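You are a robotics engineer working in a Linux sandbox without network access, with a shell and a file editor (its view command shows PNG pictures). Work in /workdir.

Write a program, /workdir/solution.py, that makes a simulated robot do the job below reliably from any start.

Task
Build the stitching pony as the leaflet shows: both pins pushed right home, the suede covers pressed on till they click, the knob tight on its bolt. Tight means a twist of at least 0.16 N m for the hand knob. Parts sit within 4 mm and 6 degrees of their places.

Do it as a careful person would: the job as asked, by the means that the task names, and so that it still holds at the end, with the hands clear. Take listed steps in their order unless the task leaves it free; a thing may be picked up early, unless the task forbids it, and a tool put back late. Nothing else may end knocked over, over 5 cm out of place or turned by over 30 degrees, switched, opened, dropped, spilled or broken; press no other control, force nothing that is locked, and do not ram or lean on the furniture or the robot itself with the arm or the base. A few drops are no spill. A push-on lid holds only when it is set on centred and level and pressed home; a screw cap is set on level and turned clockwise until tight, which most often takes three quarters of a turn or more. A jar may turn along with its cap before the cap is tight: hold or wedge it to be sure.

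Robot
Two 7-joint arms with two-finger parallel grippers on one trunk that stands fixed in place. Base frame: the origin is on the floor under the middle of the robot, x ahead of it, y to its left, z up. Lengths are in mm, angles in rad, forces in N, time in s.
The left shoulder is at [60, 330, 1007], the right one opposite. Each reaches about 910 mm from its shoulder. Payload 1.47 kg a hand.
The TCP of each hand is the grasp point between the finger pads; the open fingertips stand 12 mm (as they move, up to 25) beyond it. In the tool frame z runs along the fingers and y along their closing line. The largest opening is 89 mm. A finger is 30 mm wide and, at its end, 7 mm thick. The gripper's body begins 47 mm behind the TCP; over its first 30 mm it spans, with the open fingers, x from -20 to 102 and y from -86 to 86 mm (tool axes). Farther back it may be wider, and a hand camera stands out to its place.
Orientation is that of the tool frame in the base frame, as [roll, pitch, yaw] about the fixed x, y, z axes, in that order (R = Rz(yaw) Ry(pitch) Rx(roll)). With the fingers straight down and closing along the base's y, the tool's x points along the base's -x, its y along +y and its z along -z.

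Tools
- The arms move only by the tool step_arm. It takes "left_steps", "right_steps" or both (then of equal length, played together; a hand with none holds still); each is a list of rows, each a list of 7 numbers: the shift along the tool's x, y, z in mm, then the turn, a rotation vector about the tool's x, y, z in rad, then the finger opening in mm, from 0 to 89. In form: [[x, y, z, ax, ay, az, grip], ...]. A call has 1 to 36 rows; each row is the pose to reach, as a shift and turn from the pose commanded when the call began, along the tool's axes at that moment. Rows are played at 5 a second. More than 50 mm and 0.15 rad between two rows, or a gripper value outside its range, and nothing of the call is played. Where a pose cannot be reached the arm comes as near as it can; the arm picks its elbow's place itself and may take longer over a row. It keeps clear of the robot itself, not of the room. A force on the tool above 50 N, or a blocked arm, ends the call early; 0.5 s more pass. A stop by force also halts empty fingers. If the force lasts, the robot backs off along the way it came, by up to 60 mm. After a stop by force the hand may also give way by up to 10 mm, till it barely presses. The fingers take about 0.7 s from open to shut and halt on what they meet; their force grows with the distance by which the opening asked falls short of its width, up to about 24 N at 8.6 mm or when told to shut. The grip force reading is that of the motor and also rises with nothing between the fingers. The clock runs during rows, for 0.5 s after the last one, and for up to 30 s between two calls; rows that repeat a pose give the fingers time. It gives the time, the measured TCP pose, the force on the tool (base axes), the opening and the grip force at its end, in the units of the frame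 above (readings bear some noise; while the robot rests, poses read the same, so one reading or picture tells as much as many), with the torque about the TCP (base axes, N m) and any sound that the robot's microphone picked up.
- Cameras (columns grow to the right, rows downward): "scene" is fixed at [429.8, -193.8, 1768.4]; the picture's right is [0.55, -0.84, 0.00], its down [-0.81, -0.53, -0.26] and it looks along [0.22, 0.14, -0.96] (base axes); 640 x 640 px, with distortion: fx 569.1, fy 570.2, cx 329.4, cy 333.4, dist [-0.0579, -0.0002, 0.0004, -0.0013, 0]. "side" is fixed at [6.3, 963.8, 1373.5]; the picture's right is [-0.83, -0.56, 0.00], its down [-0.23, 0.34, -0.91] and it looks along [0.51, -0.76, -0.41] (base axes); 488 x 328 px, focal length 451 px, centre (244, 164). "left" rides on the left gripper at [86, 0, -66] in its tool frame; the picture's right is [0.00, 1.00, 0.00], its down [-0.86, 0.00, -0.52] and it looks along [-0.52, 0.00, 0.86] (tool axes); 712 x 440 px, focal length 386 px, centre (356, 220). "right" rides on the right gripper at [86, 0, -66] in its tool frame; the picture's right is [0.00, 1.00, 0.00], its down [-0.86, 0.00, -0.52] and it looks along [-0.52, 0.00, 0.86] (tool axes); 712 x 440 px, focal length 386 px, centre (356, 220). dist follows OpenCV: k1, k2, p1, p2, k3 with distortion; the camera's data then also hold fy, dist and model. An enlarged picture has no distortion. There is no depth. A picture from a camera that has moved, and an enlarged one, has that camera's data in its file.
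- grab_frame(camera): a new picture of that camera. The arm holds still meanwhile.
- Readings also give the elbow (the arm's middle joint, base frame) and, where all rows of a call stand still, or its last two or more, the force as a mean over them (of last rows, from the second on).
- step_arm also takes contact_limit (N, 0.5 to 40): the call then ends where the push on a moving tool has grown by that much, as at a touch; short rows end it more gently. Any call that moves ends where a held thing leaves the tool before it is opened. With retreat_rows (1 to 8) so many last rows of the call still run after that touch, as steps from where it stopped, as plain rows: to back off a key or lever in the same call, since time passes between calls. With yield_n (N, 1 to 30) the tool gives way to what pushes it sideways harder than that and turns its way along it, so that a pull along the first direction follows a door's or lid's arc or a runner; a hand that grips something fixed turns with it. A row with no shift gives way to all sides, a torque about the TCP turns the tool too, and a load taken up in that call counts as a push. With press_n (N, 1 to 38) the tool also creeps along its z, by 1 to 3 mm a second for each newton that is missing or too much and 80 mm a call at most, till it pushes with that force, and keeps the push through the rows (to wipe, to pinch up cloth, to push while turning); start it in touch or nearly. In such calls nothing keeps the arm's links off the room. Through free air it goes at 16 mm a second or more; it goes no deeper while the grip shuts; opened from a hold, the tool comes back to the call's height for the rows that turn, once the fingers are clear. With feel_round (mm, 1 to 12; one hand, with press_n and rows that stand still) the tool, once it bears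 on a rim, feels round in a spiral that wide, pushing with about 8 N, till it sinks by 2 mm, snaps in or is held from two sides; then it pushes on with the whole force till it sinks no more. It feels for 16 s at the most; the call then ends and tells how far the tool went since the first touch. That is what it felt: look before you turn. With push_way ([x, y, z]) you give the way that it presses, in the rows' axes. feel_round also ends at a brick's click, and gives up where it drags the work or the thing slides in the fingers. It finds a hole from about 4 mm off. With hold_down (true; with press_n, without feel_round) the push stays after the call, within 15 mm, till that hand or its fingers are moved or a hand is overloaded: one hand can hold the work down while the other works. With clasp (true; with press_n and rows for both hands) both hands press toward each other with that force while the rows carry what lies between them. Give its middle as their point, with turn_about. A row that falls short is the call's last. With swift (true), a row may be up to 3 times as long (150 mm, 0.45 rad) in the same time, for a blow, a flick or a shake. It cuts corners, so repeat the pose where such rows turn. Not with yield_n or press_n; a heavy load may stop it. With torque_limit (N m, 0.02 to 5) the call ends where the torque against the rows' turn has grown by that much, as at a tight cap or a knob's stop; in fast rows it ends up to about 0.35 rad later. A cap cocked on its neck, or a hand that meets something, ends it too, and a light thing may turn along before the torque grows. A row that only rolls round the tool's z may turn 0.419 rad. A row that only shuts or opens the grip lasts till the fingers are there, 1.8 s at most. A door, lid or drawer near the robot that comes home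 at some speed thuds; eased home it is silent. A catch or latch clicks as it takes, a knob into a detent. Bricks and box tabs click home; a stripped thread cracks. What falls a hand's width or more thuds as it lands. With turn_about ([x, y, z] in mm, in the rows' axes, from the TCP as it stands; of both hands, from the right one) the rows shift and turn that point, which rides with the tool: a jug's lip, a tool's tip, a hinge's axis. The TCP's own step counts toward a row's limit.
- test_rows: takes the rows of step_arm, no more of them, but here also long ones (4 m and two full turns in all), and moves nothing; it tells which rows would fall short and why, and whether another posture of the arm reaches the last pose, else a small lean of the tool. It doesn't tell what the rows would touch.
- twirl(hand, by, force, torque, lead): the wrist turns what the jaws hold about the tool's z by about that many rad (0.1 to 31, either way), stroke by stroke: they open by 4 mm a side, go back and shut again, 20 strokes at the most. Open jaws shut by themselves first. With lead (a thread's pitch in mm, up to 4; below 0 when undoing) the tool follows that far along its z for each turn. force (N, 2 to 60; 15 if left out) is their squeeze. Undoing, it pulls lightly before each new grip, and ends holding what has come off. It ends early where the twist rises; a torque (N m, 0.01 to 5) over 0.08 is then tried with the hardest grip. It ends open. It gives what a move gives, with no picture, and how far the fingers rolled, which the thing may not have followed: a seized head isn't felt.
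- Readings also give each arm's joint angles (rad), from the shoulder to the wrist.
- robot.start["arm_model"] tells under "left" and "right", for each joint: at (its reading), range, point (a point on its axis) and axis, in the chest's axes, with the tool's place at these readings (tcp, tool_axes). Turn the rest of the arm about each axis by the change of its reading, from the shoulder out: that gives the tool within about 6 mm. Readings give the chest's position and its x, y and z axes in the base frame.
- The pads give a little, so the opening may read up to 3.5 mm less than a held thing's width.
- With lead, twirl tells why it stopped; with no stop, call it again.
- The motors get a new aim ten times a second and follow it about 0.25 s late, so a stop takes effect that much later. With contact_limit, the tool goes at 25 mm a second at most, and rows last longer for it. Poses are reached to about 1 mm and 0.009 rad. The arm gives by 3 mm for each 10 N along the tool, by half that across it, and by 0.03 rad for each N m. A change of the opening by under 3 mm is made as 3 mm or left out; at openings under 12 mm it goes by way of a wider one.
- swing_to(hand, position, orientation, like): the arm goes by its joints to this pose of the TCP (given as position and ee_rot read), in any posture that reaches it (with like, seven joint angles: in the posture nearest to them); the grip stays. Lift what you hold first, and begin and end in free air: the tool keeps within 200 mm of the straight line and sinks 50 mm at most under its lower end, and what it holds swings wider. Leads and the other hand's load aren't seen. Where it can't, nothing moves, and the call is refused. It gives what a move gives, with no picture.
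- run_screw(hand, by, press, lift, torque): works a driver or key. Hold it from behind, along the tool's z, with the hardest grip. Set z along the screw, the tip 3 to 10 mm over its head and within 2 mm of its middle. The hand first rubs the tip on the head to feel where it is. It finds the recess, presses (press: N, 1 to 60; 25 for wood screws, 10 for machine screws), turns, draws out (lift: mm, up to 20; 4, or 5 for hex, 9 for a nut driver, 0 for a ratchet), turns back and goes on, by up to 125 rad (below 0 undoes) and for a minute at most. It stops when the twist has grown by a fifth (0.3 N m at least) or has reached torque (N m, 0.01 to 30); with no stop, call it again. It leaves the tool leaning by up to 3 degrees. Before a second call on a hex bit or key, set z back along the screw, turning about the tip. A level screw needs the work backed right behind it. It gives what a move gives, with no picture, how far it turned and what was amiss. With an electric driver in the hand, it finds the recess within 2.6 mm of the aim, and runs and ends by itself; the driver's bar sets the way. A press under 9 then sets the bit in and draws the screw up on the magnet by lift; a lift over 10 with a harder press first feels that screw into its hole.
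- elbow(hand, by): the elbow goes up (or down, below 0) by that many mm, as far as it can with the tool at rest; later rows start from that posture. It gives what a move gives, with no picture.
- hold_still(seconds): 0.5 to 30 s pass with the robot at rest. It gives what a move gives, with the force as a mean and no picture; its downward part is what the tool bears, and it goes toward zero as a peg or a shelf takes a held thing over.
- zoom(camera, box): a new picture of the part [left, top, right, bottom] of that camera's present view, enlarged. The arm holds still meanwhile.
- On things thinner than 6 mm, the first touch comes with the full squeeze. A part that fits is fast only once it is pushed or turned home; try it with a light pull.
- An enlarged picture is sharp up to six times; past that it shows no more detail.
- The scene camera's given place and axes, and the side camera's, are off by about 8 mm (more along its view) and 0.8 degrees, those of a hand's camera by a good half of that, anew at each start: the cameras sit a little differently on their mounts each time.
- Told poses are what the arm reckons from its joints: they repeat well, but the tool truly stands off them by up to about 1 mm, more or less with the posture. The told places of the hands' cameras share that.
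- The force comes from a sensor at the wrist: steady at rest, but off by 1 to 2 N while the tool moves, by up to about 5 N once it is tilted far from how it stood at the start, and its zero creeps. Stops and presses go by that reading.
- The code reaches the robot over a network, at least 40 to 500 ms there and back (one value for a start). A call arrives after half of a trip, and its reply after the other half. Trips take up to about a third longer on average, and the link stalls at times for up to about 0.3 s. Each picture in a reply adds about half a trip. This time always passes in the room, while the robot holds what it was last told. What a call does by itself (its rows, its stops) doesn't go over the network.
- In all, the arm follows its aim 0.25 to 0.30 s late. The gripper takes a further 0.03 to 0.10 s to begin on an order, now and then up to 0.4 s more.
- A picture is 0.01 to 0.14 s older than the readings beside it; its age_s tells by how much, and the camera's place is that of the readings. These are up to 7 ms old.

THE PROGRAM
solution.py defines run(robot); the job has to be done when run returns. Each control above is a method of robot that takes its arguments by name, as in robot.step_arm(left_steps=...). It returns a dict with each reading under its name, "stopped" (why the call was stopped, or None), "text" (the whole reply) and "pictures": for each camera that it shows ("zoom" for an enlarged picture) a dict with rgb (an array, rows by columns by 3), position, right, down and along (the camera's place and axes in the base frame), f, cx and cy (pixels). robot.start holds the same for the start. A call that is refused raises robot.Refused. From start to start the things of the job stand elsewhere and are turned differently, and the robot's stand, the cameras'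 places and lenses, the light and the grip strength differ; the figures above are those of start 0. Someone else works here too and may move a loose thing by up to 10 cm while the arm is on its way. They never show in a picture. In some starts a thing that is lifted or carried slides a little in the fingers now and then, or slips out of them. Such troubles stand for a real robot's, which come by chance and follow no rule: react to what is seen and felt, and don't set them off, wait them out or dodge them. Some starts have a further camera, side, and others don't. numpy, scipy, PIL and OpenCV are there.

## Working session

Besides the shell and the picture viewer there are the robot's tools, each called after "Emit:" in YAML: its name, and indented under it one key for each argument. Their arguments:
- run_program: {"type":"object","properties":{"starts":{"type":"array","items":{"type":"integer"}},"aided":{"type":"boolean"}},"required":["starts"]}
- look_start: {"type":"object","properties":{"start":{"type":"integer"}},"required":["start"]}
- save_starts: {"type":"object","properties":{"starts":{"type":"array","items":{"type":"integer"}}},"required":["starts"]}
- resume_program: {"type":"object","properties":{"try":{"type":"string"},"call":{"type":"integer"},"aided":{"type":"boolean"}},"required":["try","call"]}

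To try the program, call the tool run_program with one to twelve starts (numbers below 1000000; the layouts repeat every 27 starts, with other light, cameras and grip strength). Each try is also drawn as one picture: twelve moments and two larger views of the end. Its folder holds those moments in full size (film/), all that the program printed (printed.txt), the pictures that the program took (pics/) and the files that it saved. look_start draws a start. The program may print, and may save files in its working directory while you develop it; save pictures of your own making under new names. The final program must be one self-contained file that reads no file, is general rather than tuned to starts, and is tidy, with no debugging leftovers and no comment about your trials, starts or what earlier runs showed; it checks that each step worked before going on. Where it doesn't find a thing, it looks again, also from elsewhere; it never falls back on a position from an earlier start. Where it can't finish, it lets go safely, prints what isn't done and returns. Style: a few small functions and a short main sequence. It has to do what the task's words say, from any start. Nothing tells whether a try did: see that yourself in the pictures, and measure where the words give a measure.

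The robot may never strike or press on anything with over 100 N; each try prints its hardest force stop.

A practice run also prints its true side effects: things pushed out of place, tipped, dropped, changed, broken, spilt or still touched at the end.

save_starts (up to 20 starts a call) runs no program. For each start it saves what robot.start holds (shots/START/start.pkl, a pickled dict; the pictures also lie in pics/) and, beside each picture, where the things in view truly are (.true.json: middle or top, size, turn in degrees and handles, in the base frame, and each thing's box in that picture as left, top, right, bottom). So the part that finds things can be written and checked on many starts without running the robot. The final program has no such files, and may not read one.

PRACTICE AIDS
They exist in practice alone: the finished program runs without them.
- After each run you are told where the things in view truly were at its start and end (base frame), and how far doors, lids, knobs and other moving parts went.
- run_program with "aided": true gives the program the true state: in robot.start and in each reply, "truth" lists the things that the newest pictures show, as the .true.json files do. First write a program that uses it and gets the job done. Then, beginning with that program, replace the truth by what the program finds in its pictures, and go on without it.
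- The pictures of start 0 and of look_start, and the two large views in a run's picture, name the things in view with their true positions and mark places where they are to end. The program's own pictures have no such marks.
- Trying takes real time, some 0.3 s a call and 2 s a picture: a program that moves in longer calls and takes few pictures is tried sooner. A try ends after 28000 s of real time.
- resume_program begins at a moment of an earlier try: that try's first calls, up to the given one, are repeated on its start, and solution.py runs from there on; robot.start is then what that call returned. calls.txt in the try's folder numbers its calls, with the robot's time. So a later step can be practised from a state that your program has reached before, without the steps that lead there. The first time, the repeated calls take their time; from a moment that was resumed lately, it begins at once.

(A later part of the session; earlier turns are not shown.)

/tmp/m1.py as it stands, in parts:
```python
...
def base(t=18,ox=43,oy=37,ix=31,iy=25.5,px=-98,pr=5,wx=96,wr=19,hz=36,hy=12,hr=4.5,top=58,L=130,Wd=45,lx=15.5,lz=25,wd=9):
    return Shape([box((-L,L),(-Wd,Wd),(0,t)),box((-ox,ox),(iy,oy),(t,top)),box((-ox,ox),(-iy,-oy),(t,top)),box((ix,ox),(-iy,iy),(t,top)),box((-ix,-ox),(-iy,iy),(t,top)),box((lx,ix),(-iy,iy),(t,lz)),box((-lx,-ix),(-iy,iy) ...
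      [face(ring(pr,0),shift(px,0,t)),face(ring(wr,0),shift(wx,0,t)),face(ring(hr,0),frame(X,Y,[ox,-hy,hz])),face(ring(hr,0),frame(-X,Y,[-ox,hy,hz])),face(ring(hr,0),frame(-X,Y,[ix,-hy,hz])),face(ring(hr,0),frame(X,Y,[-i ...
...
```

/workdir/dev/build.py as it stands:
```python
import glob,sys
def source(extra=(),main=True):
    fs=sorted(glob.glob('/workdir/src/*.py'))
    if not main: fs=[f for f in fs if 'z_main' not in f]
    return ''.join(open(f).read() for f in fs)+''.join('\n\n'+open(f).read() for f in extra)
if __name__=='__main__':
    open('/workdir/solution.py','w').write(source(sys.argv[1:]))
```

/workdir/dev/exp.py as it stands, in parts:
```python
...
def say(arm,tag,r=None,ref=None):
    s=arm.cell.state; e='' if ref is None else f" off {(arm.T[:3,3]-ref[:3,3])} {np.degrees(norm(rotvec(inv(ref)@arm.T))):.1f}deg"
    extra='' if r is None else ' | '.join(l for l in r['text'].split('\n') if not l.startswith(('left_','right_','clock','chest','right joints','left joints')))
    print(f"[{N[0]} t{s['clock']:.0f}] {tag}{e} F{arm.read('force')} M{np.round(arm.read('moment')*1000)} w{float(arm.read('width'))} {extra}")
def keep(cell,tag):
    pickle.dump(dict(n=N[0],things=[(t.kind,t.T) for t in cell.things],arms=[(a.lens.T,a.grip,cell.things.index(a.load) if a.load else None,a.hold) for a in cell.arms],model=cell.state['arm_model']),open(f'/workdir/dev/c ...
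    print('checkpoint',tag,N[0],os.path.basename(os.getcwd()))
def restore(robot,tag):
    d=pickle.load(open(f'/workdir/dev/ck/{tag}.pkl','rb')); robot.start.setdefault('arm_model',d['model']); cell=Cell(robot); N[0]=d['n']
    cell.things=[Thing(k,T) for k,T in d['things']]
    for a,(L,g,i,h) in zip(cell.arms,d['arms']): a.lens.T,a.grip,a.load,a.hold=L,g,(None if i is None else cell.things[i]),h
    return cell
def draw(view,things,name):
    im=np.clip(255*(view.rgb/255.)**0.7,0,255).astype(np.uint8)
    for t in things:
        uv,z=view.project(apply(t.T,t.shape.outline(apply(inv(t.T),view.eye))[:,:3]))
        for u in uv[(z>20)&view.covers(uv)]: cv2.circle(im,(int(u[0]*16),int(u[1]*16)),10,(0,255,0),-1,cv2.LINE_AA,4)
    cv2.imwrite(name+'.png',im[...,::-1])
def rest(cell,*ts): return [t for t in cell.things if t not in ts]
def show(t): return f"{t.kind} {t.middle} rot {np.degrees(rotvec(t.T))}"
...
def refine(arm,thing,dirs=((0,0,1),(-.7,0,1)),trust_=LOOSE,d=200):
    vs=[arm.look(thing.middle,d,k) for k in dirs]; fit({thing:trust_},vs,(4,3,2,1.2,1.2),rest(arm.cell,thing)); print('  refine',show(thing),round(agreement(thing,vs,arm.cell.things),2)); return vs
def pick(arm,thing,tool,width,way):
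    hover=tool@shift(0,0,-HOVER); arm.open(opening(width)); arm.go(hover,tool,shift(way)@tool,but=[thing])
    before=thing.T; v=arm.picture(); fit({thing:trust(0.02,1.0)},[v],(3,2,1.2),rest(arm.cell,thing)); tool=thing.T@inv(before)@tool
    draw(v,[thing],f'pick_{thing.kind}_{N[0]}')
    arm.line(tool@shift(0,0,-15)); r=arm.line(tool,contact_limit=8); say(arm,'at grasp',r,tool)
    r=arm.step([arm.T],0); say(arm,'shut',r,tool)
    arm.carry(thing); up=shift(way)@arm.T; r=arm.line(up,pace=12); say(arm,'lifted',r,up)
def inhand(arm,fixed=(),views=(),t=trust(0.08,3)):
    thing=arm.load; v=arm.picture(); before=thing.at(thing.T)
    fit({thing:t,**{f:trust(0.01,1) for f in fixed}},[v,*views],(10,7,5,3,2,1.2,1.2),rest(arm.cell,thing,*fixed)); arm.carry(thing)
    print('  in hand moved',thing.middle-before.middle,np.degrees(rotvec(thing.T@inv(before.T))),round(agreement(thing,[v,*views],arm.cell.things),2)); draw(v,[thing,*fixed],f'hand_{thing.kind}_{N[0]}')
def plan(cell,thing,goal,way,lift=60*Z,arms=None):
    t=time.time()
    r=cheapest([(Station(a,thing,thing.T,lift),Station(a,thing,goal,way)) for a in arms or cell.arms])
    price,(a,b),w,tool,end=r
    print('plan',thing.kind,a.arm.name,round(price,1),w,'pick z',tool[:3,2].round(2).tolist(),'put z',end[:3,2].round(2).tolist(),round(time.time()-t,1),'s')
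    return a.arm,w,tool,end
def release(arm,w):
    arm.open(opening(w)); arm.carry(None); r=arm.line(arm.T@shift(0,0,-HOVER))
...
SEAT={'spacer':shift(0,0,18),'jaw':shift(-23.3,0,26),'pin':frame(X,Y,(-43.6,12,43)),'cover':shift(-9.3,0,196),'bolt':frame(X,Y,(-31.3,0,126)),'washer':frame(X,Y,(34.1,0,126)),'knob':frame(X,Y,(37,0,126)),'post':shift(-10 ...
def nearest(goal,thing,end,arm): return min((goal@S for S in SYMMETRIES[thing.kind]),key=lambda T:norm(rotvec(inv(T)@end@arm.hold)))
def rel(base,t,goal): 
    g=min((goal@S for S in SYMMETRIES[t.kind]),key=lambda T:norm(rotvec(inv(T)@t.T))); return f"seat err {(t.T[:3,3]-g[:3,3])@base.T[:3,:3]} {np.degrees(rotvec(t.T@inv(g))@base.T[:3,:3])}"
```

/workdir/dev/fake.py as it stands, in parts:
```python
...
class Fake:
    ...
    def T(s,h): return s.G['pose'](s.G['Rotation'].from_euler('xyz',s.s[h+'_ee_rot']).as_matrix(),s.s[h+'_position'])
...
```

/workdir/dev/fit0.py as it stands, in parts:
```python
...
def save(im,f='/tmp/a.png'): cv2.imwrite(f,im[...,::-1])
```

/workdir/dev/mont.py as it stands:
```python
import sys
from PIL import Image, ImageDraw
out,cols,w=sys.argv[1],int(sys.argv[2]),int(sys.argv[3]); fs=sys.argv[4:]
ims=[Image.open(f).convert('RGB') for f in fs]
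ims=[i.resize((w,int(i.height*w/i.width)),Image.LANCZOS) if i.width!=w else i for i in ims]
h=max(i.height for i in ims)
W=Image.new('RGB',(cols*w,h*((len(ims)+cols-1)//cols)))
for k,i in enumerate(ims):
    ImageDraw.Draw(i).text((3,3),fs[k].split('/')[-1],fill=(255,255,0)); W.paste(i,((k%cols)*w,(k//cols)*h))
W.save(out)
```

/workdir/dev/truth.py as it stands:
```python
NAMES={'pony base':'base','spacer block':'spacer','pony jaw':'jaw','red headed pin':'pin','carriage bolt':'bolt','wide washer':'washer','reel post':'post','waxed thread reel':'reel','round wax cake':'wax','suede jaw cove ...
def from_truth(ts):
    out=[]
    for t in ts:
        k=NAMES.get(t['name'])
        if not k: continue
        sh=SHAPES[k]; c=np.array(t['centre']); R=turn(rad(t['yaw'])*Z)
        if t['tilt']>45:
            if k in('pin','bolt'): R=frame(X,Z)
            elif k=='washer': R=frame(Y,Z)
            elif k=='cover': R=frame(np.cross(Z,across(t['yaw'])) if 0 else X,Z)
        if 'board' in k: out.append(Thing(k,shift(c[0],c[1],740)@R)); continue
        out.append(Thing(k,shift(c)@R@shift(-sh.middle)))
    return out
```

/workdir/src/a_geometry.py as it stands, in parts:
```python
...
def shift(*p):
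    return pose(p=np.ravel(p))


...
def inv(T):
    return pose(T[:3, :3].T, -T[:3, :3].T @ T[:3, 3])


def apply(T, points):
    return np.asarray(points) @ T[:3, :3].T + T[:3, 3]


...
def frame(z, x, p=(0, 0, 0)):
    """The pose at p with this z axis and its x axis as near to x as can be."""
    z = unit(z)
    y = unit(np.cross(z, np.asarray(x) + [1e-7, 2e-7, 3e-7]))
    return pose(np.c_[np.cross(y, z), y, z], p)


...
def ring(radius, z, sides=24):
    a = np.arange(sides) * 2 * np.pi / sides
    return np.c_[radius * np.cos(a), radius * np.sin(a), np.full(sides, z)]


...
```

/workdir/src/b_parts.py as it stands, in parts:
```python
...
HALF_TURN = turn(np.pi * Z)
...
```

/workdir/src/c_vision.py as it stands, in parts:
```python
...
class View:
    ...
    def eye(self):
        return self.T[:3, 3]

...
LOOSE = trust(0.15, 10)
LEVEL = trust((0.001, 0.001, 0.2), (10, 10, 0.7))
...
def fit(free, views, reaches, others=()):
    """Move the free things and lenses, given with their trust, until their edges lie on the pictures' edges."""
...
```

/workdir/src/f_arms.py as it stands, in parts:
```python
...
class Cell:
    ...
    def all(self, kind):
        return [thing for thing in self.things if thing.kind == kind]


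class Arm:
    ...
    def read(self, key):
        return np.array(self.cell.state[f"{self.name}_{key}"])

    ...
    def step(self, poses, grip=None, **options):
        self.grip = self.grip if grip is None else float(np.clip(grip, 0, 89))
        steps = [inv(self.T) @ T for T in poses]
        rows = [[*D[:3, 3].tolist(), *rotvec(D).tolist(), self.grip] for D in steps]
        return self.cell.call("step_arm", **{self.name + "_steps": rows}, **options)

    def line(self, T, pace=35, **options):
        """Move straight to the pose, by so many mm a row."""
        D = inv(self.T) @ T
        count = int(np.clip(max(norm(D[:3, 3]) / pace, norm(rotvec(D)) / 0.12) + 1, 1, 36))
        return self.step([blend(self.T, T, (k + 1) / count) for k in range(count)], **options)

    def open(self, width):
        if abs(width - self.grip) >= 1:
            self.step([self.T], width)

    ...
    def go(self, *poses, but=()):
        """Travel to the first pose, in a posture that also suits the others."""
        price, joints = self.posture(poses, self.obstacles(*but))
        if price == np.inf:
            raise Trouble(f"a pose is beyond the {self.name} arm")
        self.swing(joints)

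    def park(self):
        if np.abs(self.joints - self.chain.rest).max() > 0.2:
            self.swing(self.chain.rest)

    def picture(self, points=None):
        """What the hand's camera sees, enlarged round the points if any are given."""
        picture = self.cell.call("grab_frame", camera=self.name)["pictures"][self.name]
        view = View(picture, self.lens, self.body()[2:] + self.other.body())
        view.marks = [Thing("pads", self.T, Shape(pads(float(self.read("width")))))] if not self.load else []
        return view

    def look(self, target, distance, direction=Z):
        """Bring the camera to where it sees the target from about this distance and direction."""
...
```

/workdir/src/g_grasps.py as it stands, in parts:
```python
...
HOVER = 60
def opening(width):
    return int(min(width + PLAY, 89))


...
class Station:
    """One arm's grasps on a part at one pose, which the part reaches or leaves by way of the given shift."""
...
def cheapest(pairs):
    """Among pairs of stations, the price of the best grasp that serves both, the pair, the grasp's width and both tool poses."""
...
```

Emit:
resume_program:
  try: "009_start17"
  call: 69

```text
start 17: the program ran to its end; ended at 247 s after 76 calls; force stops 0; side effects: sp jaw1 is still touched; picture: runs/014_start17/film.png
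truly, at the start (base frame, mm): pony base middle [715.0, -50.0, 769.0], turned -90.0 degrees; spacer block middle [812.0, -106.0, 768.0], turned -56.0 degrees; pony jaw middle [750.0, 296.0, 844.0], turned -94.0 degrees; red headed pin middle [640.0, 290.0, 765.0], turned 174.0 degrees; pony jaw middle [695.0, 243.0, 844.0], turned 125.0 degrees; red headed pin middle [590.0, -383.0, 765.0], turned 178.0 degrees; carriage bolt middle [567.0, 256.0, 765.0], turned 54.0 degrees; wide washer middle [670.0, -265.0, 763.0], turned -180.0 degrees; reel post middle [670.0, -420.0, 784.0], turned 90.0 degrees; waxed thread reel middle [745.0, -428.0, 772.0], turned -49.0 degrees; round wax cake middle [762.0, -361.0, 762.0], turned 178.0 degrees; suede jaw cover middle [852.0, 129.0, 747.0], turned -179.0 degrees; suede jaw cover middle [654.0, 155.0, 761.0], turned -94.0 degrees; hand knob middle [667.0, -365.0, 762.0], turned 173.0 degrees; jaw board middle [661.0, 240.0, 758.0], turned -94.0 degrees
truly, at the end (base frame, mm): pony base middle [592.0, -43.0, 769.0], turned -92.0 degrees; spacer block middle [592.0, -39.0, 788.0], turned -92.0 degrees; pony jaw middle [750.0, 296.0, 844.0], turned -94.0 degrees; red headed pin middle [640.0, 290.0, 765.0], turned 174.0 degrees; pony jaw middle [592.0, -60.0, 913.0], turned 88.0 degrees; red headed pin middle [590.0, -383.0, 765.0], turned 178.0 degrees; carriage bolt middle [567.0, 256.0, 765.0], turned 19.0 degrees; wide washer middle [670.0, -265.0, 763.0], turned -180.0 degrees; reel post middle [670.0, -420.0, 784.0], turned 90.0 degrees; waxed thread reel middle [745.0, -428.0, 772.0], turned -49.0 degrees; round wax cake middle [762.0, -361.0, 762.0], turned 178.0 degrees; suede jaw cover middle [852.0, 129.0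, 747.0], turned -179.0 degrees; suede jaw cover middle [654.0, 155.0, 761.0], turned -94.0 degrees; hand knob middle [667.0, -365.0, 762.0], turned 173.0 degrees; pony parts board middle [685.0, -340.0, 754.0], turned -90.0 degrees; jaw board middle [661.0, 240.0, 758.0], turned -94.0 degrees
0.] w17.1 
  in hand moved [-2.   0.8 -0.2] [0.2 3.2 1. ] 0.83
checkpoint jawheld 85 014_start17
[88 t148] B(0, 0) 4.3s off [ 0.4  0.4 -0.1] 0.4deg F[0.  1.1 8.5] M[80. 90. 20.] w16.1 
  in hand moved [0.2 0.2 0. ] [0.1 0.1 0.2] 0.84
  base moved [-0.8  1.  -0.2]
[94 t156] B(1.5, 0) 4.3s off [1.3 0.3 0.2] 0.8deg F[-1.5  0.8  7.7] M[140. 260. 100.] w16.1 
  in hand moved [-0.1 -0.3  0. ] [-0.1  0.2  0. ] 0.85
  base moved [1.2 1.  0.2]
[100 t163] B(0, -1.5) 4.3s off [ 0.5 -3.  32.3] 0.6deg F[0.3 0.8 9.2] M[140.  50.  90.] w16.1 
  in hand moved [-0.1  0.1  0.1] [-0.   0.1 -0.1] 0.84
  base moved [ 0.3  0.1 -0.1]
[106 t170] B(2.2, -2.2) 4.3s off [ 2.5 -2.3 32.2] 0.8deg F[1.  0.1 9. ] M[ 80.  80. 110.] w16.1 
  in hand moved [0.3 0.2 0. ] [ 0.   0.2 -0.1] 0.85
  base moved [ 0.1  0.  -0. ]
[112 t194] C(0, 0) 19.8s off [-0.6  0.1  0.2] 0.7deg F[ 0.2 -2.1  7.7] M[-100.  -30.   20.] w16.1 the left tool went since the first touch: [0.0, 1.1, -0.4]
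  in hand moved [-0.4 -0.3  0.1] [-0.2  0.1  0.1] 0.84
  base moved [-2.1  2.1  0. ]
[118 t208] C(1.5, 0) 10.8s off [-2.7  0.3 -0.3] 1.1deg F[ 1.3 -0.6  2.5] M[ 10. 120.  60.] w16.1 the left tool went since the first touch: [-4.2, 1.4, -32.5] | stopped in row 5 (left hand): it sank and bears again, or is held from two sides; the commanded pose is now the measured one
  in hand moved [0.7 0.5 0.2] [ 0.1  0.1 -0.1] 0.84
  base moved [-1.3  1.  -0.1]
[124 t220] C(0, -1.5) 9.4s off [ 1.3  3.1 -0.3] 1.6deg F[ 1.2 -0.5  0.6] M[ 60. 140.  50.] w16.1 the left tool went since the first touch: [0.8, 5.8, -32.6] | stopped in row 5 (left hand): it sank and bears again, or is held from two sides; the commanded pose is now the measured one
  in hand moved [-0.1 -0.1  0.5] [-0.   1.4 -0.5] 0.84
  base moved [1.  1.7 0.6]
[130 t233] C(2.2, -2.2) 9.5s off [ 3.3  2.6 -0. ] 1.0deg F[ 1.3 -0.5  0.7] M[ 40. 100.  60.] w16.1 the left tool went since the first touch: [0.8, 5.0, -32.4] | stopped in row 5 (left hand): it sank and bears again, or is held from two sides; the commanded pose is now the measured one
  in hand moved [-0.  -0.2  0.1] [0.  0.7 0.3] 0.83
  base moved [2.  0.7 0.4]
[136 t239] A(1, 1) 2.9s off [ 1.1  0.5 -0.2] 0.3deg F[-0.6  0.5  3.5] M[130. 130. 120.] w16.1 
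  in hand moved [-0.  -0.1 -0.1] [-0.1  0.1  0. ] 0.84
  base moved [ 0.8  0.7 -0.2]
[142 t245] A(-1, -1) 2.9s off [-1.3 -1.3 -0. ] 0.4deg F[-0.6  1.2  4.3] M[140. 130.  60.] w16.1 
  in hand moved [-0.1  0.1  0. ] [ 0.  -0.1  0.1] 0.84
  base moved [-1.1 -0.6 -0.5]
```

```bash
cd /workdir
cat >> dev/exp.py <<'EOF'
PROBES=np.vstack([np.zeros(3),ring(1.2,0,5),ring(2.3,0,8)])
def insert(arm,goal,axis,depth,force,tol=2.5):
    end=goal@inv(arm.hold); back=depth+4
    for o in apply(frame(axis,X),PROBES):
        arm.line(shift(o-back*axis)@end); r=arm.line(shift(o+2*axis)@end,pace=4,contact_limit=force); short=(end[:3,3]-arm.T[:3,3])@axis
        say(arm,f'probe short {short:.1f}',None,end)
        if short<tol: return True
        back=short+3; arm.line(shift(-3*axis)@arm.T)
    assert False
EOF
cat > /tmp/e5.py <<'EOF'
def run(robot):
    cell=restore(robot,'spacer'); base=cell.all('base')[0]; sp=cell.all('spacer')[0]; cell.right.park()
    for k,(jaw,S) in enumerate(zip(cell.all('jaw')[::-1],(HALF_TURN,np.eye(4)))):
        arm=cell.left
        refine(arm,jaw,dirs=((-.7,-.5,1),),d=280); goal=base.T@S@SEAT['jaw']
        arm,w,tool,end=plan(cell,jaw,goal,55*Z,arms=[arm]); pick(arm,jaw,tool,w,60*Z)
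        arm.go(shift(0,0,55)@end,end,but=[base,sp]); v=arm.other.look(apply(goal,(0,0,70)),220,(-.5,-1,.6)); inhand(arm,[base],[v]); goal=base.T@S@SEAT['jaw']
        insert(arm,goal,-Z,48,14)
        release(arm,w); v=arm.other.picture(); fit({jaw:LOOSE,base:LEVEL},[v,arm.picture()],(3,2,1.2,1.2),rest(cell,jaw,base)); print(rel(base,jaw,goal)); sp.T=base.T@SEAT['spacer']
    arm.other.park(); keep(cell,f'jaw{k}')
    for k,(pin,S) in enumerate(zip(cell.all('pin')[:1],(np.eye(4),HALF_TURN))):
        arm=cell.arms[k]
        refine(arm,pin); goal=base.T@S@SEAT['pin']; way=-85*goal[:3,2]
        arm,w,tool,end=plan(cell,pin,goal,way,arms=[arm]); pick(arm,pin,tool,w,60*Z); goal=nearest(goal,pin,end,arm); spin=inv(base.T)@goal
        arm.go(shift(way)@end,end,but=[base]); v=arm.other.look(apply(goal,(0,0,-30)),200,np.array([-1,0,.6])-0.3*goal[:3,2]); inhand(arm,[base],[v]); draw(v,[pin,base],f'pin{k}_other')
        goal=base.T@spin; end=goal@inv(arm.hold); r=arm.line(shift(-78*goal[:3,2])@end); say(arm,'before',r,end)
        for d in (66,55,40,20,10,5,2,-1):
            r=arm.line(shift(-d*goal[:3,2])@end,pace=4,contact_limit=6); say(arm,f'in {d}',r,end)
            if r['stopped']: break
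        v=arm.other.picture(); inhand(arm,[base],[v]); draw(v,[pin,base],f'pin{k}_in');print(rel(base,pin,base.T@spin),show(base)); keep(cell,f'pinheld{k}')
EOF
python3 dev/build.py dev/exp.py /tmp/e5.py; python3 dev/fake.py 17 2>&1 | cut -c1-170 | tail -2
```

```text
checkpoint pinheld0 135 fake
calls 66 cpu 12
```

Emit:
resume_program:
  try: "009_start17"
  call: 69

```text
start 17: the program ran to its end; ended at 224 s after 65 calls; force stops 0; side effects: sp pin0 is still touched; picture: runs/015_start17/film.png
truly, at the start (base frame, mm): pony base middle [715.0, -50.0, 769.0], turned -90.0 degrees; spacer block middle [812.0, -106.0, 768.0], turned -56.0 degrees; pony jaw middle [750.0, 296.0, 844.0], turned -94.0 degrees; red headed pin middle [640.0, 290.0, 765.0], turned 174.0 degrees; pony jaw middle [695.0, 243.0, 844.0], turned 125.0 degrees; red headed pin middle [590.0, -383.0, 765.0], turned 178.0 degrees; carriage bolt middle [567.0, 256.0, 765.0], turned 54.0 degrees; wide washer middle [670.0, -265.0, 763.0], turned -180.0 degrees; reel post middle [670.0, -420.0, 784.0], turned 90.0 degrees; waxed thread reel middle [745.0, -428.0, 772.0], turned -49.0 degrees; round wax cake middle [762.0, -361.0, 762.0], turned 178.0 degrees; suede jaw cover middle [852.0, 129.0, 747.0], turned -179.0 degrees; suede jaw cover middle [654.0, 155.0, 761.0], turned -94.0 degrees; hand knob middle [667.0, -365.0, 762.0], turned 173.0 degrees; jaw board middle [661.0, 240.0, 758.0], turned -94.0 degrees
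truly, at the end (base frame, mm): pony base middle [592.0, -52.0, 769.0], turned -90.0 degrees; spacer block middle [592.0, -52.0, 786.0], turned -90.0 degrees; pony jaw middle [592.0, -36.0, 861.0], turned -90.0 degrees; red headed pin middle [605.0, -35.0, 783.0], turned 178.0 degrees; pony jaw middle [592.0, -68.0, 861.0], turned 90.0 degrees; red headed pin middle [590.0, -383.0, 765.0], turned 178.0 degrees; carriage bolt middle [567.0, 256.0, 765.0], turned 154.0 degrees; wide washer middle [670.0, -265.0, 763.0], turned -180.0 degrees; reel post middle [670.0, -420.0, 784.0], turned 90.0 degrees; waxed thread reel middle [745.0, -428.0, 772.0], turned -49.0 degrees; round wax cake middle [762.0, -361.0, 762.0], turned 178.0 degrees; suede jaw cover middle [852.0, 129.0, 747.0], turned -179.0 degrees; suede jaw cover middle [654.0, 155.0, 761.0], turned -94.0 degrees; hand knob middle [667.0, -365.0, 762.0], turned 173.0 degrees; jaw board middle [661.0, 240.0, 758.0], turned -94.0 degrees; pony parts board middle [685.0, -340.0, 754.0], turned -90.0 degrees
 3.8 s
[77 t120] at grasp off [-0.1  0.9 -1.2] 0.2deg F[ 1.  -0.3 -0.8] M[ 80.  20. 110.] w28.3 
[78 t121] shut off [-0.2  0.6 -0.7] 0.3deg F[ 0.9 -0.2  0.2] M[ 80.  30. 110.] w16.4 
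[79 t123] lifted off [-0.3 -0.2  0.2] 0.1deg F[ 1.2 -0.1 -1.8] M[60. 30. 90.] w16.4 
  in hand moved [ 0.1  1.9 -1. ] [ 0.9 -0.4  0.9] 0.86
[85 t136] probe short -0.2 off [-0.   0.4 -0.2] 0.4deg F[ 1.3 -1.1  1.1] M[-40.  30.  30.] w16.4 
seat err [-0.   0.3  0.4] [ 0.3 -0.2  0.1]
  refine jaw [750.9 296.9 843.8] rot [ -0.2  -0.1 -94.2] 0.82
plan jaw left 3.6 16 pick z [0.86, -0.07, -0.5] put z [0.87, -0.0, -0.5] 1.8 s
[95 t152] at grasp off [-0.5 -0.6 -0.1] 0.1deg F[ 1.1 -0.5  0.2] M[ 40. 120.  40.] w28.7 
[96 t154] shut off [-0.6 -0.7  0.1] 0.1deg F[ 0.8 -0.5  0.4] M[ 20. 100.  30.] w16.4 
[97 t156] lifted off [ 0.4  0.9 -0.1] 0.1deg F[ 1.  -0.4 -0.8] M[ 40. 130.  40.] w16.4 
  in hand moved [-0.6 -0.7  0.6] [ 0.1  0.1 -0.6] 0.84
[103 t171] probe short 0.3 off [-0.2 -0.5  0.3] 0.1deg F[ 0.  -0.5  3.3] M[ 70. 120.  80.] w16.4 
seat err [0.7 0.1 1. ] [ 0.3  0.3 -0. ]
checkpoint jaw1 108 015_start17
  refine pin [640.  289.7 765.5] rot [ 66.2 -71.5  66.1] 0.84
plan pin left 4.0 18 pick z [-0.04, -0.5, -0.87] put z [0.15, -0.5, -0.85] 1.6 s
[117 t200] at grasp off [-0.1  0.2  0.1] 0.2deg F[0. 0. 1.] M[80.  0.  0.] w31.5 
[118 t201] shut off [-0.1  0.2  0.1] 0.2deg F[0.  0.  1.1] M[ 70.   0. -10.] w17.8 
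[119 t203] lifted off [ 0.   0.8 -0.1] 0.4deg F[-0.1 -0.1  0.6] M[ 70. -10.   0.] w17.8 
  in hand moved [ 0.1  0.4 -0.2] [ 0.4  0.  -0.2] 0.88
[124 t213] before off [ 0.8 77.6 -0.7] 0.5deg F[0.  0.  1.1] M[90. 40.  0.] w17.8 
[125 t215] in 66 off [-0.4 65.5  0.2] 0.2deg F[-0.1  0.   0.9] M[ 90.  20. -10.] w17.5 
[126 t216] in 55 off [ 0.2 55.4  0.4] 0.6deg F[-0.1  0.   1. ] M[ 90.  30. -20.] w17.5 
[127 t217] in 40 off [-0.5 40.4 -0.7] 0.1deg F[ 0.1 -0.1  1.1] M[90. 30. 20.] w17.5 
[128 t219] in 20 off [-0.2 20.2  0.5] 0.1deg F[ 0.  -0.1  1.1] M[120.  40.  10.] w17.5 
[129 t220] in 10 off [-0.1  9.4  0.5] 0.2deg F[0.  0.  1.2] M[100.  40.   0.] w17.5 
[130 t222] in 5 off [ 0.2  5.3 -0.8] 0.4deg F[-0.4  0.3  1.9] M[80.  0. 20.] w17.5 
[131 t222] in 2 off [-0.4  2.2  0.7] 0.4deg F[0.1 0.  1.2] M[110.  50. -10.] w17.5 
[132 t223] in -1 off [ 0.1 -0.5 -0.1] 0.2deg F[0.2 1.8 1.5] M[120.  40. -10.] w17.5 
  in hand moved [ 0.4 -0.4  0.7] [ 1.1  0.  -0.6] 0.72
seat err [-0.2  0.6  1. ] [-0.2  0.9 -0.6] base [593.4 -52.1 769.3] rot [  0.3  -0.3 -89.9]
checkpoint pinheld0 134 015_start17
```

```bash
cd /workdir/runs/015*; head -16 printed.txt | cut -c1-150;  python3 /workdir/dev/mont.py /tmp/a.png 2 712 hand_pin*.png pin0_other.png pin0_in.png
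```

```text
  refine jaw [694.2 242.5 845.4] rot [ -0.4   0.3 125. ] 0.88
plan jaw left 2.8 16 pick z [0.71, 0.49, -0.5] put z [0.87, 0.0, -0.5] 3.8 s
[77 t120] at grasp off [-0.1  0.9 -1.2] 0.2deg F[ 1.  -0.3 -0.8] M[ 80.  20. 110.] w28.3 
[78 t121] shut off [-0.2  0.6 -0.7] 0.3deg F[ 0.9 -0.2  0.2] M[ 80.  30. 110.] w16.4 
[79 t123] lifted off [-0.3 -0.2  0.2] 0.1deg F[ 1.2 -0.1 -1.8] M[60. 30. 90.] w16.4 
  in hand moved [ 0.1  1.9 -1. ] [ 0.9 -0.4  0.9] 0.86
[85 t136] probe short -0.2 off [-0.   0.4 -0.2] 0.4deg F[ 1.3 -1.1  1.1] M[-40.  30.  30.] w16.4 
seat err [-0.   0.3  0.4] [ 0.3 -0.2  0.1]
  refine jaw [750.9 296.9 843.8] rot [ -0.2  -0.1 -94.2] 0.82
plan jaw left 3.6 16 pick z [0.86, -0.07, -0.5] put z [0.87, -0.0, -0.5] 1.8 s
[95 t152] at grasp off [-0.5 -0.6 -0.1] 0.1deg F[ 1.1 -0.5  0.2] M[ 40. 120.  40.] w28.7 
[96 t154] shut off [-0.6 -0.7  0.1] 0.1deg F[ 0.8 -0.5  0.4] M[ 20. 100.  30.] w16.4 
[97 t156] lifted off [ 0.4  0.9 -0.1] 0.1deg F[ 1.  -0.4 -0.8] M[ 40. 130.  40.] w16.4 
  in hand moved [-0.6 -0.7  0.6] [ 0.1  0.1 -0.6] 0.84
[103 t171] probe short 0.3 off [-0.2 -0.5  0.3] 0.1deg F[ 0.  -0.5  3.3] M[ 70. 120.  80.] w16.4 
seat err [0.7 0.1 1. ] [ 0.3  0.3 -0. ]
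```

View /tmp/a.png

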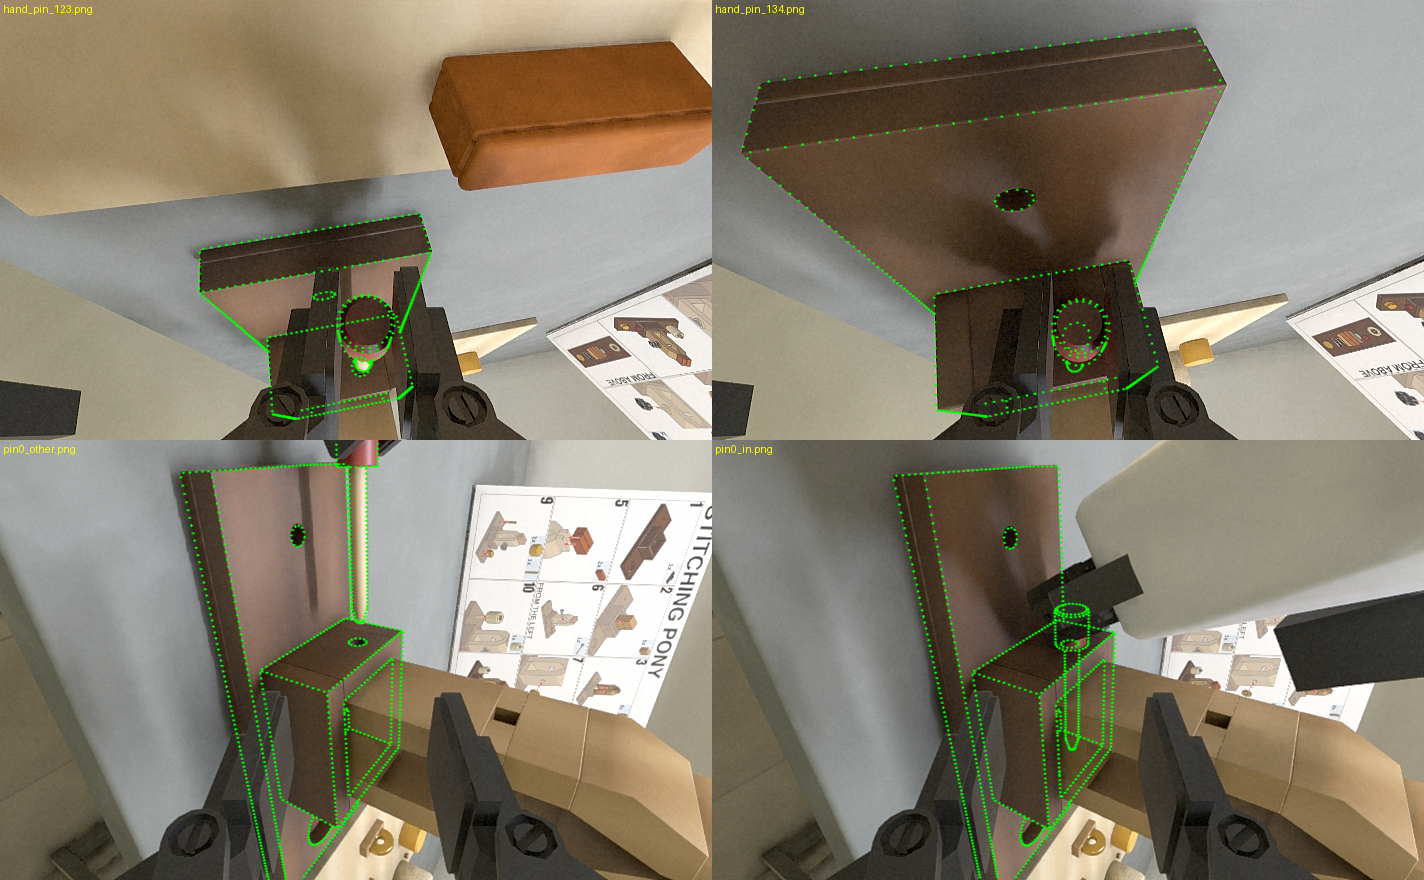

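```bash
cd /workdir; cat >> dev/exp.py <<'EOF'
def hold(arm,base):
    st=Station(arm,base,base.T,0*Z); price,_,w,tool,_=cheapest([(st,st)]); print('hold',price,w,tool[:3,2])
    arm.open(opening(w)); arm.go(tool@shift(0,0,-HOVER),tool,but=[base]); arm.line(tool,contact_limit=8); r=arm.step([arm.T],0); say(arm,'holding',r,tool); return w
EOF
cat > /tmp/e6.py <<'EOF'
def run(robot):
    cell=restore(robot,'pinheld0'); base=cell.all('base')[0]; arm=cell.left; pin=arm.load; ax=base.T[:3,0]; end=arm.T
    r=arm.line(shift(-5*ax)@end,pace=2,contact_limit=5); say(arm,'pull',r,end); r=arm.line(end,pace=2); say(arm,'back',r,end)
    wh=hold(arm.other,base)
    for d in (1,2,3,4,6,8):
        r=arm.line(shift(d*ax)@end,pace=2); say(arm,f'push {d}',r,end); say(arm.other,'   other')
    r=arm.line(shift(-3*ax)@arm.T,pace=2); say(arm,'ease',r,end)
    for d in (2,5):
        r=arm.line(shift(-d*ax)@end,pace=2,contact_limit=8); say(arm,'pull',r,end)
    r=arm.line(shift(3*ax)@end,pace=2,contact_limit=10); say(arm,'back',r,end)
    pin.T=base.T@SEAT['pin']; release(arm,18); release(arm.other,wh); arm.other.park()
    pin=cell.all('pin')[1]; arm.park(); arm=cell.right; S=HALF_TURN
    refine(arm,pin,dirs=(Z,)); goal=base.T@S@SEAT['pin']; way=-85*goal[:3,2]
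    arm,w,tool,end=plan(cell,pin,goal,way,arms=[arm]); pick(arm,pin,tool,w,60*Z); goal=nearest(goal,pin,end,arm); spin=inv(base.T)@goal
    arm.go(shift(way)@end,end,but=[base]); v=arm.other.look(apply(goal,(0,0,-30)),200,np.array([-1,0,.6])-0.3*goal[:3,2]); inhand(arm,[base],[v])
    goal=base.T@spin; insert(arm,goal,goal[:3,2],74,4); release(arm,w); arm.park(); keep(cell,'pins')
    for k,(cover,S) in enumerate(zip(cell.all('cover'),(HALF_TURN,np.eye(4)))):
        arm=cell.left; vs=refine(arm,cover); draw(vs[1],[cover],f'cover{k}'); jaw=cell.all('jaw')[1-k]; goal=jaw.T@shift(14,0,170)
        arm,w,tool,end=plan(cell,cover,goal,35*Z,arms=[arm]); pick(arm,cover,tool,w,60*Z); spin=inv(jaw.T)@nearest(goal,cover,end,arm)
        arm.go(shift(0,0,35)@end,end,but=[jaw]); v=arm.other.look(apply(goal,(0,0,25)),170,(-.7,-.7,.3)); inhand(arm,[jaw],[v]); draw(v,[cover,jaw],f'cover{k}_other')
        end=jaw.T@spin@inv(arm.hold); r=arm.line(shift(0,0,24)@end); say(arm,'above',r,end)
        for d in (16,10,6,3,1,-1,-3,-5,-7):
            r=arm.line(shift(0,0,d)@end,pace=3); say(arm,f'in {d}',r,end)
            if arm.read('force')[2]>28: break
        r=arm.line(shift(0,0,1)@end,pace=3); say(arm,'ease',r,end);r=arm.line(shift(0,0,3)@end,pace=3); say(arm,'pull',r,end); arm.line(end)
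        release(arm,w); v=arm.other.picture(); fit({cover:LOOSE},[v,arm.picture()],(3,2,1.2,1.2),rest(cell,cover)); print(rel(base,cover,goal)); keep(cell,f'cover{k}')
EOF
python3 dev/build.py dev/exp.py /tmp/e6.py
```

```text
(no output)
```

Emit:
resume_program:
  try: "015_start17"
  call: 134

```text
start 17: the program crashed; ended at 336 s after 77 calls; force stops 0; side effects: sp pin1 is still touched; picture: runs/016_start17/film.png
truly, at the start (base frame, mm): pony base middle [715.0, -50.0, 769.0], turned -90.0 degrees; spacer block middle [812.0, -106.0, 768.0], turned -56.0 degrees; pony jaw middle [750.0, 296.0, 844.0], turned -94.0 degrees; red headed pin middle [640.0, 290.0, 765.0], turned 174.0 degrees; pony jaw middle [695.0, 243.0, 844.0], turned 125.0 degrees; red headed pin middle [590.0, -383.0, 765.0], turned 178.0 degrees; carriage bolt middle [567.0, 256.0, 765.0], turned 54.0 degrees; wide washer middle [670.0, -265.0, 763.0], turned -180.0 degrees; reel post middle [670.0, -420.0, 784.0], turned 90.0 degrees; waxed thread reel middle [745.0, -428.0, 772.0], turned -49.0 degrees; round wax cake middle [762.0, -361.0, 762.0], turned 178.0 degrees; suede jaw cover middle [852.0, 129.0, 747.0], turned -179.0 degrees; suede jaw cover middle [654.0, 155.0, 761.0], turned -94.0 degrees; hand knob middle [667.0, -365.0, 762.0], turned 173.0 degrees; jaw board middle [661.0, 240.0, 758.0], turned -94.0 degrees
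truly, at the end (base frame, mm): pony base middle [593.0, -50.0, 769.0], turned -90.0 degrees; spacer block middle [593.0, -50.0, 786.0], turned -90.0 degrees; pony jaw middle [593.0, -34.0, 861.0], turned -90.0 degrees; red headed pin middle [605.0, -33.0, 782.0], turned -179.0 degrees; pony jaw middle [593.0, -66.0, 861.0], turned 90.0 degrees; red headed pin middle [582.0, -128.0, 785.0], turned -2.0 degrees; carriage bolt middle [567.0, 256.0, 765.0], turned 154.0 degrees; wide washer middle [670.0, -265.0, 763.0], turned 0.0 degrees; reel post middle [670.0, -420.0, 784.0], turned 90.0 degrees; waxed thread reel middle [745.0, -428.0, 772.0], turned -49.0 degrees; round wax cake middle [762.0, -361.0, 762.0], turned 178.0 degrees; suede jaw cover middle [852.0, 129.0, 747.0], turned -179.0 degrees; suede jaw cover middle [654.0, 155.0, 761.0], turned -94.0 degrees; hand knob middle [667.0, -365.0, 762.0], turned 173.0 degrees; pony parts board middle [685.0, -340.0, 754.0], turned -90.0 degrees; jaw board middle [661.0, 240.0, 758.0], turned -94.0 degrees
.] w17.5 
[150 t252] back off [ 0.  -0.6 -0.8] 0.3deg F[-0.2  3.4  2.8] M[120.  20.   0.] w17.5 
  refine pin [ 589.9 -382.8  761.6] rot [-68.4 -68.7 -69.5] 0.82
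plan pin right 5.1 18 pick z [-0.0, 0.02, -1.0] put z [0.77, 0.0, -0.64] 1.4 s
[163 t280] at grasp off [-0.2 -0.4  0.5] 0.3deg F[ 0.3 -0.1  0.4] M[20. 40.  0.] w31.1 
[164 t281] shut off [-0.1 -0.6  0.5] 0.3deg F[0.4 0.1 0.4] M[-20. -20. -10.] w17.8 
[165 t283] lifted off [-0.2 -0.2 -0.6] 0.1deg F[-0.4 -0.1  0.1] M[ 30. -60.   0.] w17.8 
  in hand moved [-0.3  0.8  0.6] [ 0.3  0.  -2.8] 0.73
[171 t298] probe short 55.0 off [ -0.6 -55.   -0.1] 0.2deg F[ 0.6 -0.4  0.5] M[ 60.  40. -20.] w17.5 
[174 t301] probe short 55.4 off [  0.6 -55.4  -0. ] 0.3deg F[ 0.2 -0.3  0.5] M[ 40. 100.  30.] w17.5 
[177 t304] probe short 55.0 off [  0.4 -55.   -0.8] 0.4deg F[0. 0. 0.] M[20. 20.  0.] w17.5 
[180 t306] probe short 54.9 off [ -1.3 -54.9  -0.9] 0.4deg F[0.5 0.1 0. ] M[ 30.  10. -40.] w17.5 
[183 t310] probe short 56.4 off [ -0.9 -56.4   1.2] 0.3deg F[-0.1 -0.5 -0.3] M[ 0. 60. 40.] w17.5 
[186 t312] probe short 56.9 off [  0.  -56.9   1.1] 0.1deg F[-0.3 -0.7 -0.3] M[20. 50. 70.] w17.5 
[189 t315] probe short 56.7 off [  2.2 -56.7  -0.2] 0.2deg F[-0.9 -0.7 -0.1] M[40. 30. 90.] w17.5 
[192 t318] probe short 57.1 off [  1.3 -57.1  -1.1] 0.2deg F[ 0.  -0.4  1.4] M[120.  30. -10.] w17.5 
[195 t321] probe short 55.2 off [ -0.3 -55.2  -2. ] 0.4deg F[ 1.5 -1.5  1.1] M[130.  40. -70.] w17.5 
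[198 t324] probe short 53.8 off [ -1.7 -53.8  -1.9] 0.2deg F[ 0.4 -0.2  0.8] M[100.  40. -10.] w17.5 
[201 t327] probe short 55.1 off [ -2.4 -55.1  -0.1] 0.1deg F[ 0.8 -0.2  0.2] M[ 60.  40. -30.] w17.5 
[204 t330] probe short 56.1 off [ -1.3 -56.1   1.4] 0.2deg F[ 0.5 -0.8 -0.7] M[-20.  70.  10.] w17.5 
[207 t332] probe short 57.5 off [  0.  -57.5   2.1] 0.3deg F[ 0.  -1.4 -1.2] M[-60.  60.  20.] w17.5 
[210 t335] probe short 56.9 off [  0.9 -56.9   1.5] 0.3deg F[-0.6 -0.5 -0.3] M[ 0. 20. 30.] w17.5 
Traceback (most recent call last):
  File "solution.py", line 945, in run
    goal=base.T@spin; insert(arm,goal,goal[:3,2],74,4); release(arm,w); arm.park(); keep(cell,'pins')
                      ~~~~~~^^^^^^^^^^^^^^^^^^^^^^^^^^
  File "solution.py", line 924, in insert
    assert False
           ^^^^^
AssertionError
```

```bash
cd /workdir/runs/016*; head -42 printed.txt | cut -c1-190 | sed 's/stopped in row.*/STOP/'
```

```text
[135 t225] pull off [ 0.1  3.7 -0.2] 0.1deg F[ 0.1 -0.2  1.1] M[130.  40. -10.] w17.5 
[136 t226] back off [-0.1  0.5 -0.3] 0.1deg F[ 0.  -0.2  1.1] M[120.  40. -10.] w17.5 
hold 5.788079728875104 75.5 [ 0.   1.  -0.3]
[140 t241] holding off [-0.5 -1.1 -0.2] 0.3deg F[-0.4 -0.5  0.4] M[ -30.   60. -210.] w75.9 
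[141 t242] push 1 off [0.5 0.4 0.2] 0.1deg F[-0.1  1.5  1.2] M[140.  40. -20.] w17.5 
[141 t242]    other F[-0.2 -0.7  0.4] M[-30.  10. 110.] w75.9 
[142 t243] push 2 off [ 0.3 -1.   0.8] 0.3deg F[0.4 4.1 1.3] M[150.  40. -30.] w17.5 
[142 t243]    other F[-0.4 -2.6  0.8] M[-80. -70. -30.] w75.9 
[143 t244] push 3 off [ 0.6 -1.5  0.5] 0.5deg F[0.3 5.5 2.4] M[130.  30. -30.] w17.5 
[143 t244]    other F[-1.1 -4.   1.6] M[-130.  150.   30.] w75.9 
[144 t245] push 4 off [ 0.8 -2.2  0.2] 0.2deg F[1.  7.3 2.3] M[210.  30. -10.] w17.5 
[144 t245]    other F[-1.5 -5.5  1.8] M[-10.  50. 140.] w75.9 
[145 t246] push 6 off [ 1.3 -3.6  0.2] 0.4deg F[1.5 9.6 2.1] M[210.   0.  10.] w17.5 
[145 t246]    other F[-2.1 -7.2  2.4] M[-80. -20. -10.] w75.9 
[146 t247] push 8 off [ 1.2 -5.   0.2] 0.3deg F[ 1.9 11.9  3.3] M[180.  20.   0.] w17.5 
[146 t247]    other F[-1.9 -9.1  2.6] M[ -20. -100.  100.] w75.9 
[147 t248] ease off [ 0.8 -5.3 -0.1] 0.4deg F[3.6 8.3 2.2] M[210. -20.  70.] w17.5 
[148 t250] pull off [-1.4 -2.   0. ] 0.3deg F[3.3 3.8 1.3] M[200. -10. 150.] w17.5 
[149 t251] pull off [-1.9  0.8 -0.1] 0.4deg F[ 2.7 -0.2  0.9] M[110.   0. 150.] w17.5 
[150 t252] back off [ 0.  -0.6 -0.8] 0.3deg F[-0.2  3.4  2.8] M[120.  20.   0.] w17.5 
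  refine pin [ 589.9 -382.8  761.6] rot [-68.4 -68.7 -69.5] 0.82
plan pin right 5.1 18 pick z [-0.0, 0.02, -1.0] put z [0.77, 0.0, -0.64] 1.4 s
[163 t280] at grasp off [-0.2 -0.4  0.5] 0.3deg F[ 0.3 -0.1  0.4] M[20. 40.  0.] w31.1 
[164 t281] shut off [-0.1 -0.6  0.5] 0.3deg F[0.4 0.1 0.4] M[-20. -20. -10.] w17.8 
[165 t283] lifted off [-0.2 -0.2 -0.6] 0.1deg F[-0.4 -0.1  0.1] M[ 30. -60.   0.] w17.8 
  in hand moved [-0.3  0.8  0.6] [ 0.3  0.  -2.8] 0.73
[171 t298] probe short 55.0 off [ -0.6 -55.   -0.1] 0.2deg F[ 0.6 -0.4  0.5] M[ 60.  40. -20.] w17.5 
[174 t301] probe short 55.4 off [  0.6 -55.4  -0. ] 0.3deg F[ 0.2 -0.3  0.5] M[ 40. 100.  30.] w17.5 
[177 t304] probe short 55.0 off [  0.4 -55.   -0.8] 0.4deg F[0. 0. 0.] M[20. 20.  0.] w17.5 
[180 t306] probe short 54.9 off [ -1.3 -54.9  -0.9] 0.4deg F[0.5 0.1 0. ] M[ 30.  10. -40.] w17.5 
[183 t310] probe short 56.4 off [ -0.9 -56.4   1.2] 0.3deg F[-0.1 -0.5 -0.3] M[ 0. 60. 40.] w17.5 
[186 t312] probe short 56.9 off [  0.  -56.9   1.1] 0.1deg F[-0.3 -0.7 -0.3] M[20. 50. 70.] w17.5 
[189 t315] probe short 56.7 off [  2.2 -56.7  -0.2] 0.2deg F[-0.9 -0.7 -0.1] M[40. 30. 90.] w17.5 
[192 t318] probe short 57.1 off [  1.3 -57.1  -1.1] 0.2deg F[ 0.  -0.4  1.4] M[120.  30. -10.] w17.5 
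[195 t321] probe short 55.2 off [ -0.3 -55.2  -2. ] 0.4deg F[ 1.5 -1.5  1.1] M[130.  40. -70.] w17.5 
[198 t324] probe short 53.8 off [ -1.7 -53.8  -1.9] 0.2deg F[ 0.4 -0.2  0.8] M[100.  40. -10.] w17.5 
[201 t327] probe short 55.1 off [ -2.4 -55.1  -0.1] 0.1deg F[ 0.8 -0.2  0.2] M[ 60.  40. -30.] w17.5 
[204 t330] probe short 56.1 off [ -1.3 -56.1   1.4] 0.2deg F[ 0.5 -0.8 -0.7] M[-20.  70.  10.] w17.5 
[207 t332] probe short 57.5 off [  0.  -57.5   2.1] 0.3deg F[ 0.  -1.4 -1.2] M[-60.  60.  20.] w17.5 
[210 t335] probe short 56.9 off [  0.9 -56.9   1.5] 0.3deg F[-0.6 -0.5 -0.3] M[ 0. 20. 30.] w17.5 
Traceback (most recent call last):
```

```bash
cd /workdir/runs/016*; ls . pics film| tr '\n' ' '; python3 - <<'EOF'
from PIL import Image
import glob
a=Image.open('film.png'); b=a.crop((0,600,1280,1000))
ps=sorted(glob.glob('pics/*.png'))[-2:]
W=Image.new('RGB',(1424,840)); W.paste(b,(0,0))
W.paste(Image.open(glob.glob('hand_pin*')[0]),(0,400)); W.paste(Image.open(ps[0]),(712,400)); W.save('/tmp/a.png')
EOF
```

```text
.: calls.txt film film.png hand_pin_169.png pick_pin_161.png pics printed.txt solution.py  film: 00_99s.png 01_114s.png 02_131s.png 03_138s.png 04_160s.png 05_187s.png 06_212s.png 07_236s.png 08_263s.png 09_277s.png 10_310s.png 11_336s.png  pics: 166_left.json 166_left.png 193_right.json 193_right.png 197_right.json 197_right.png 205_left.json 205_left.png 206_right.json 206_right.png 
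```

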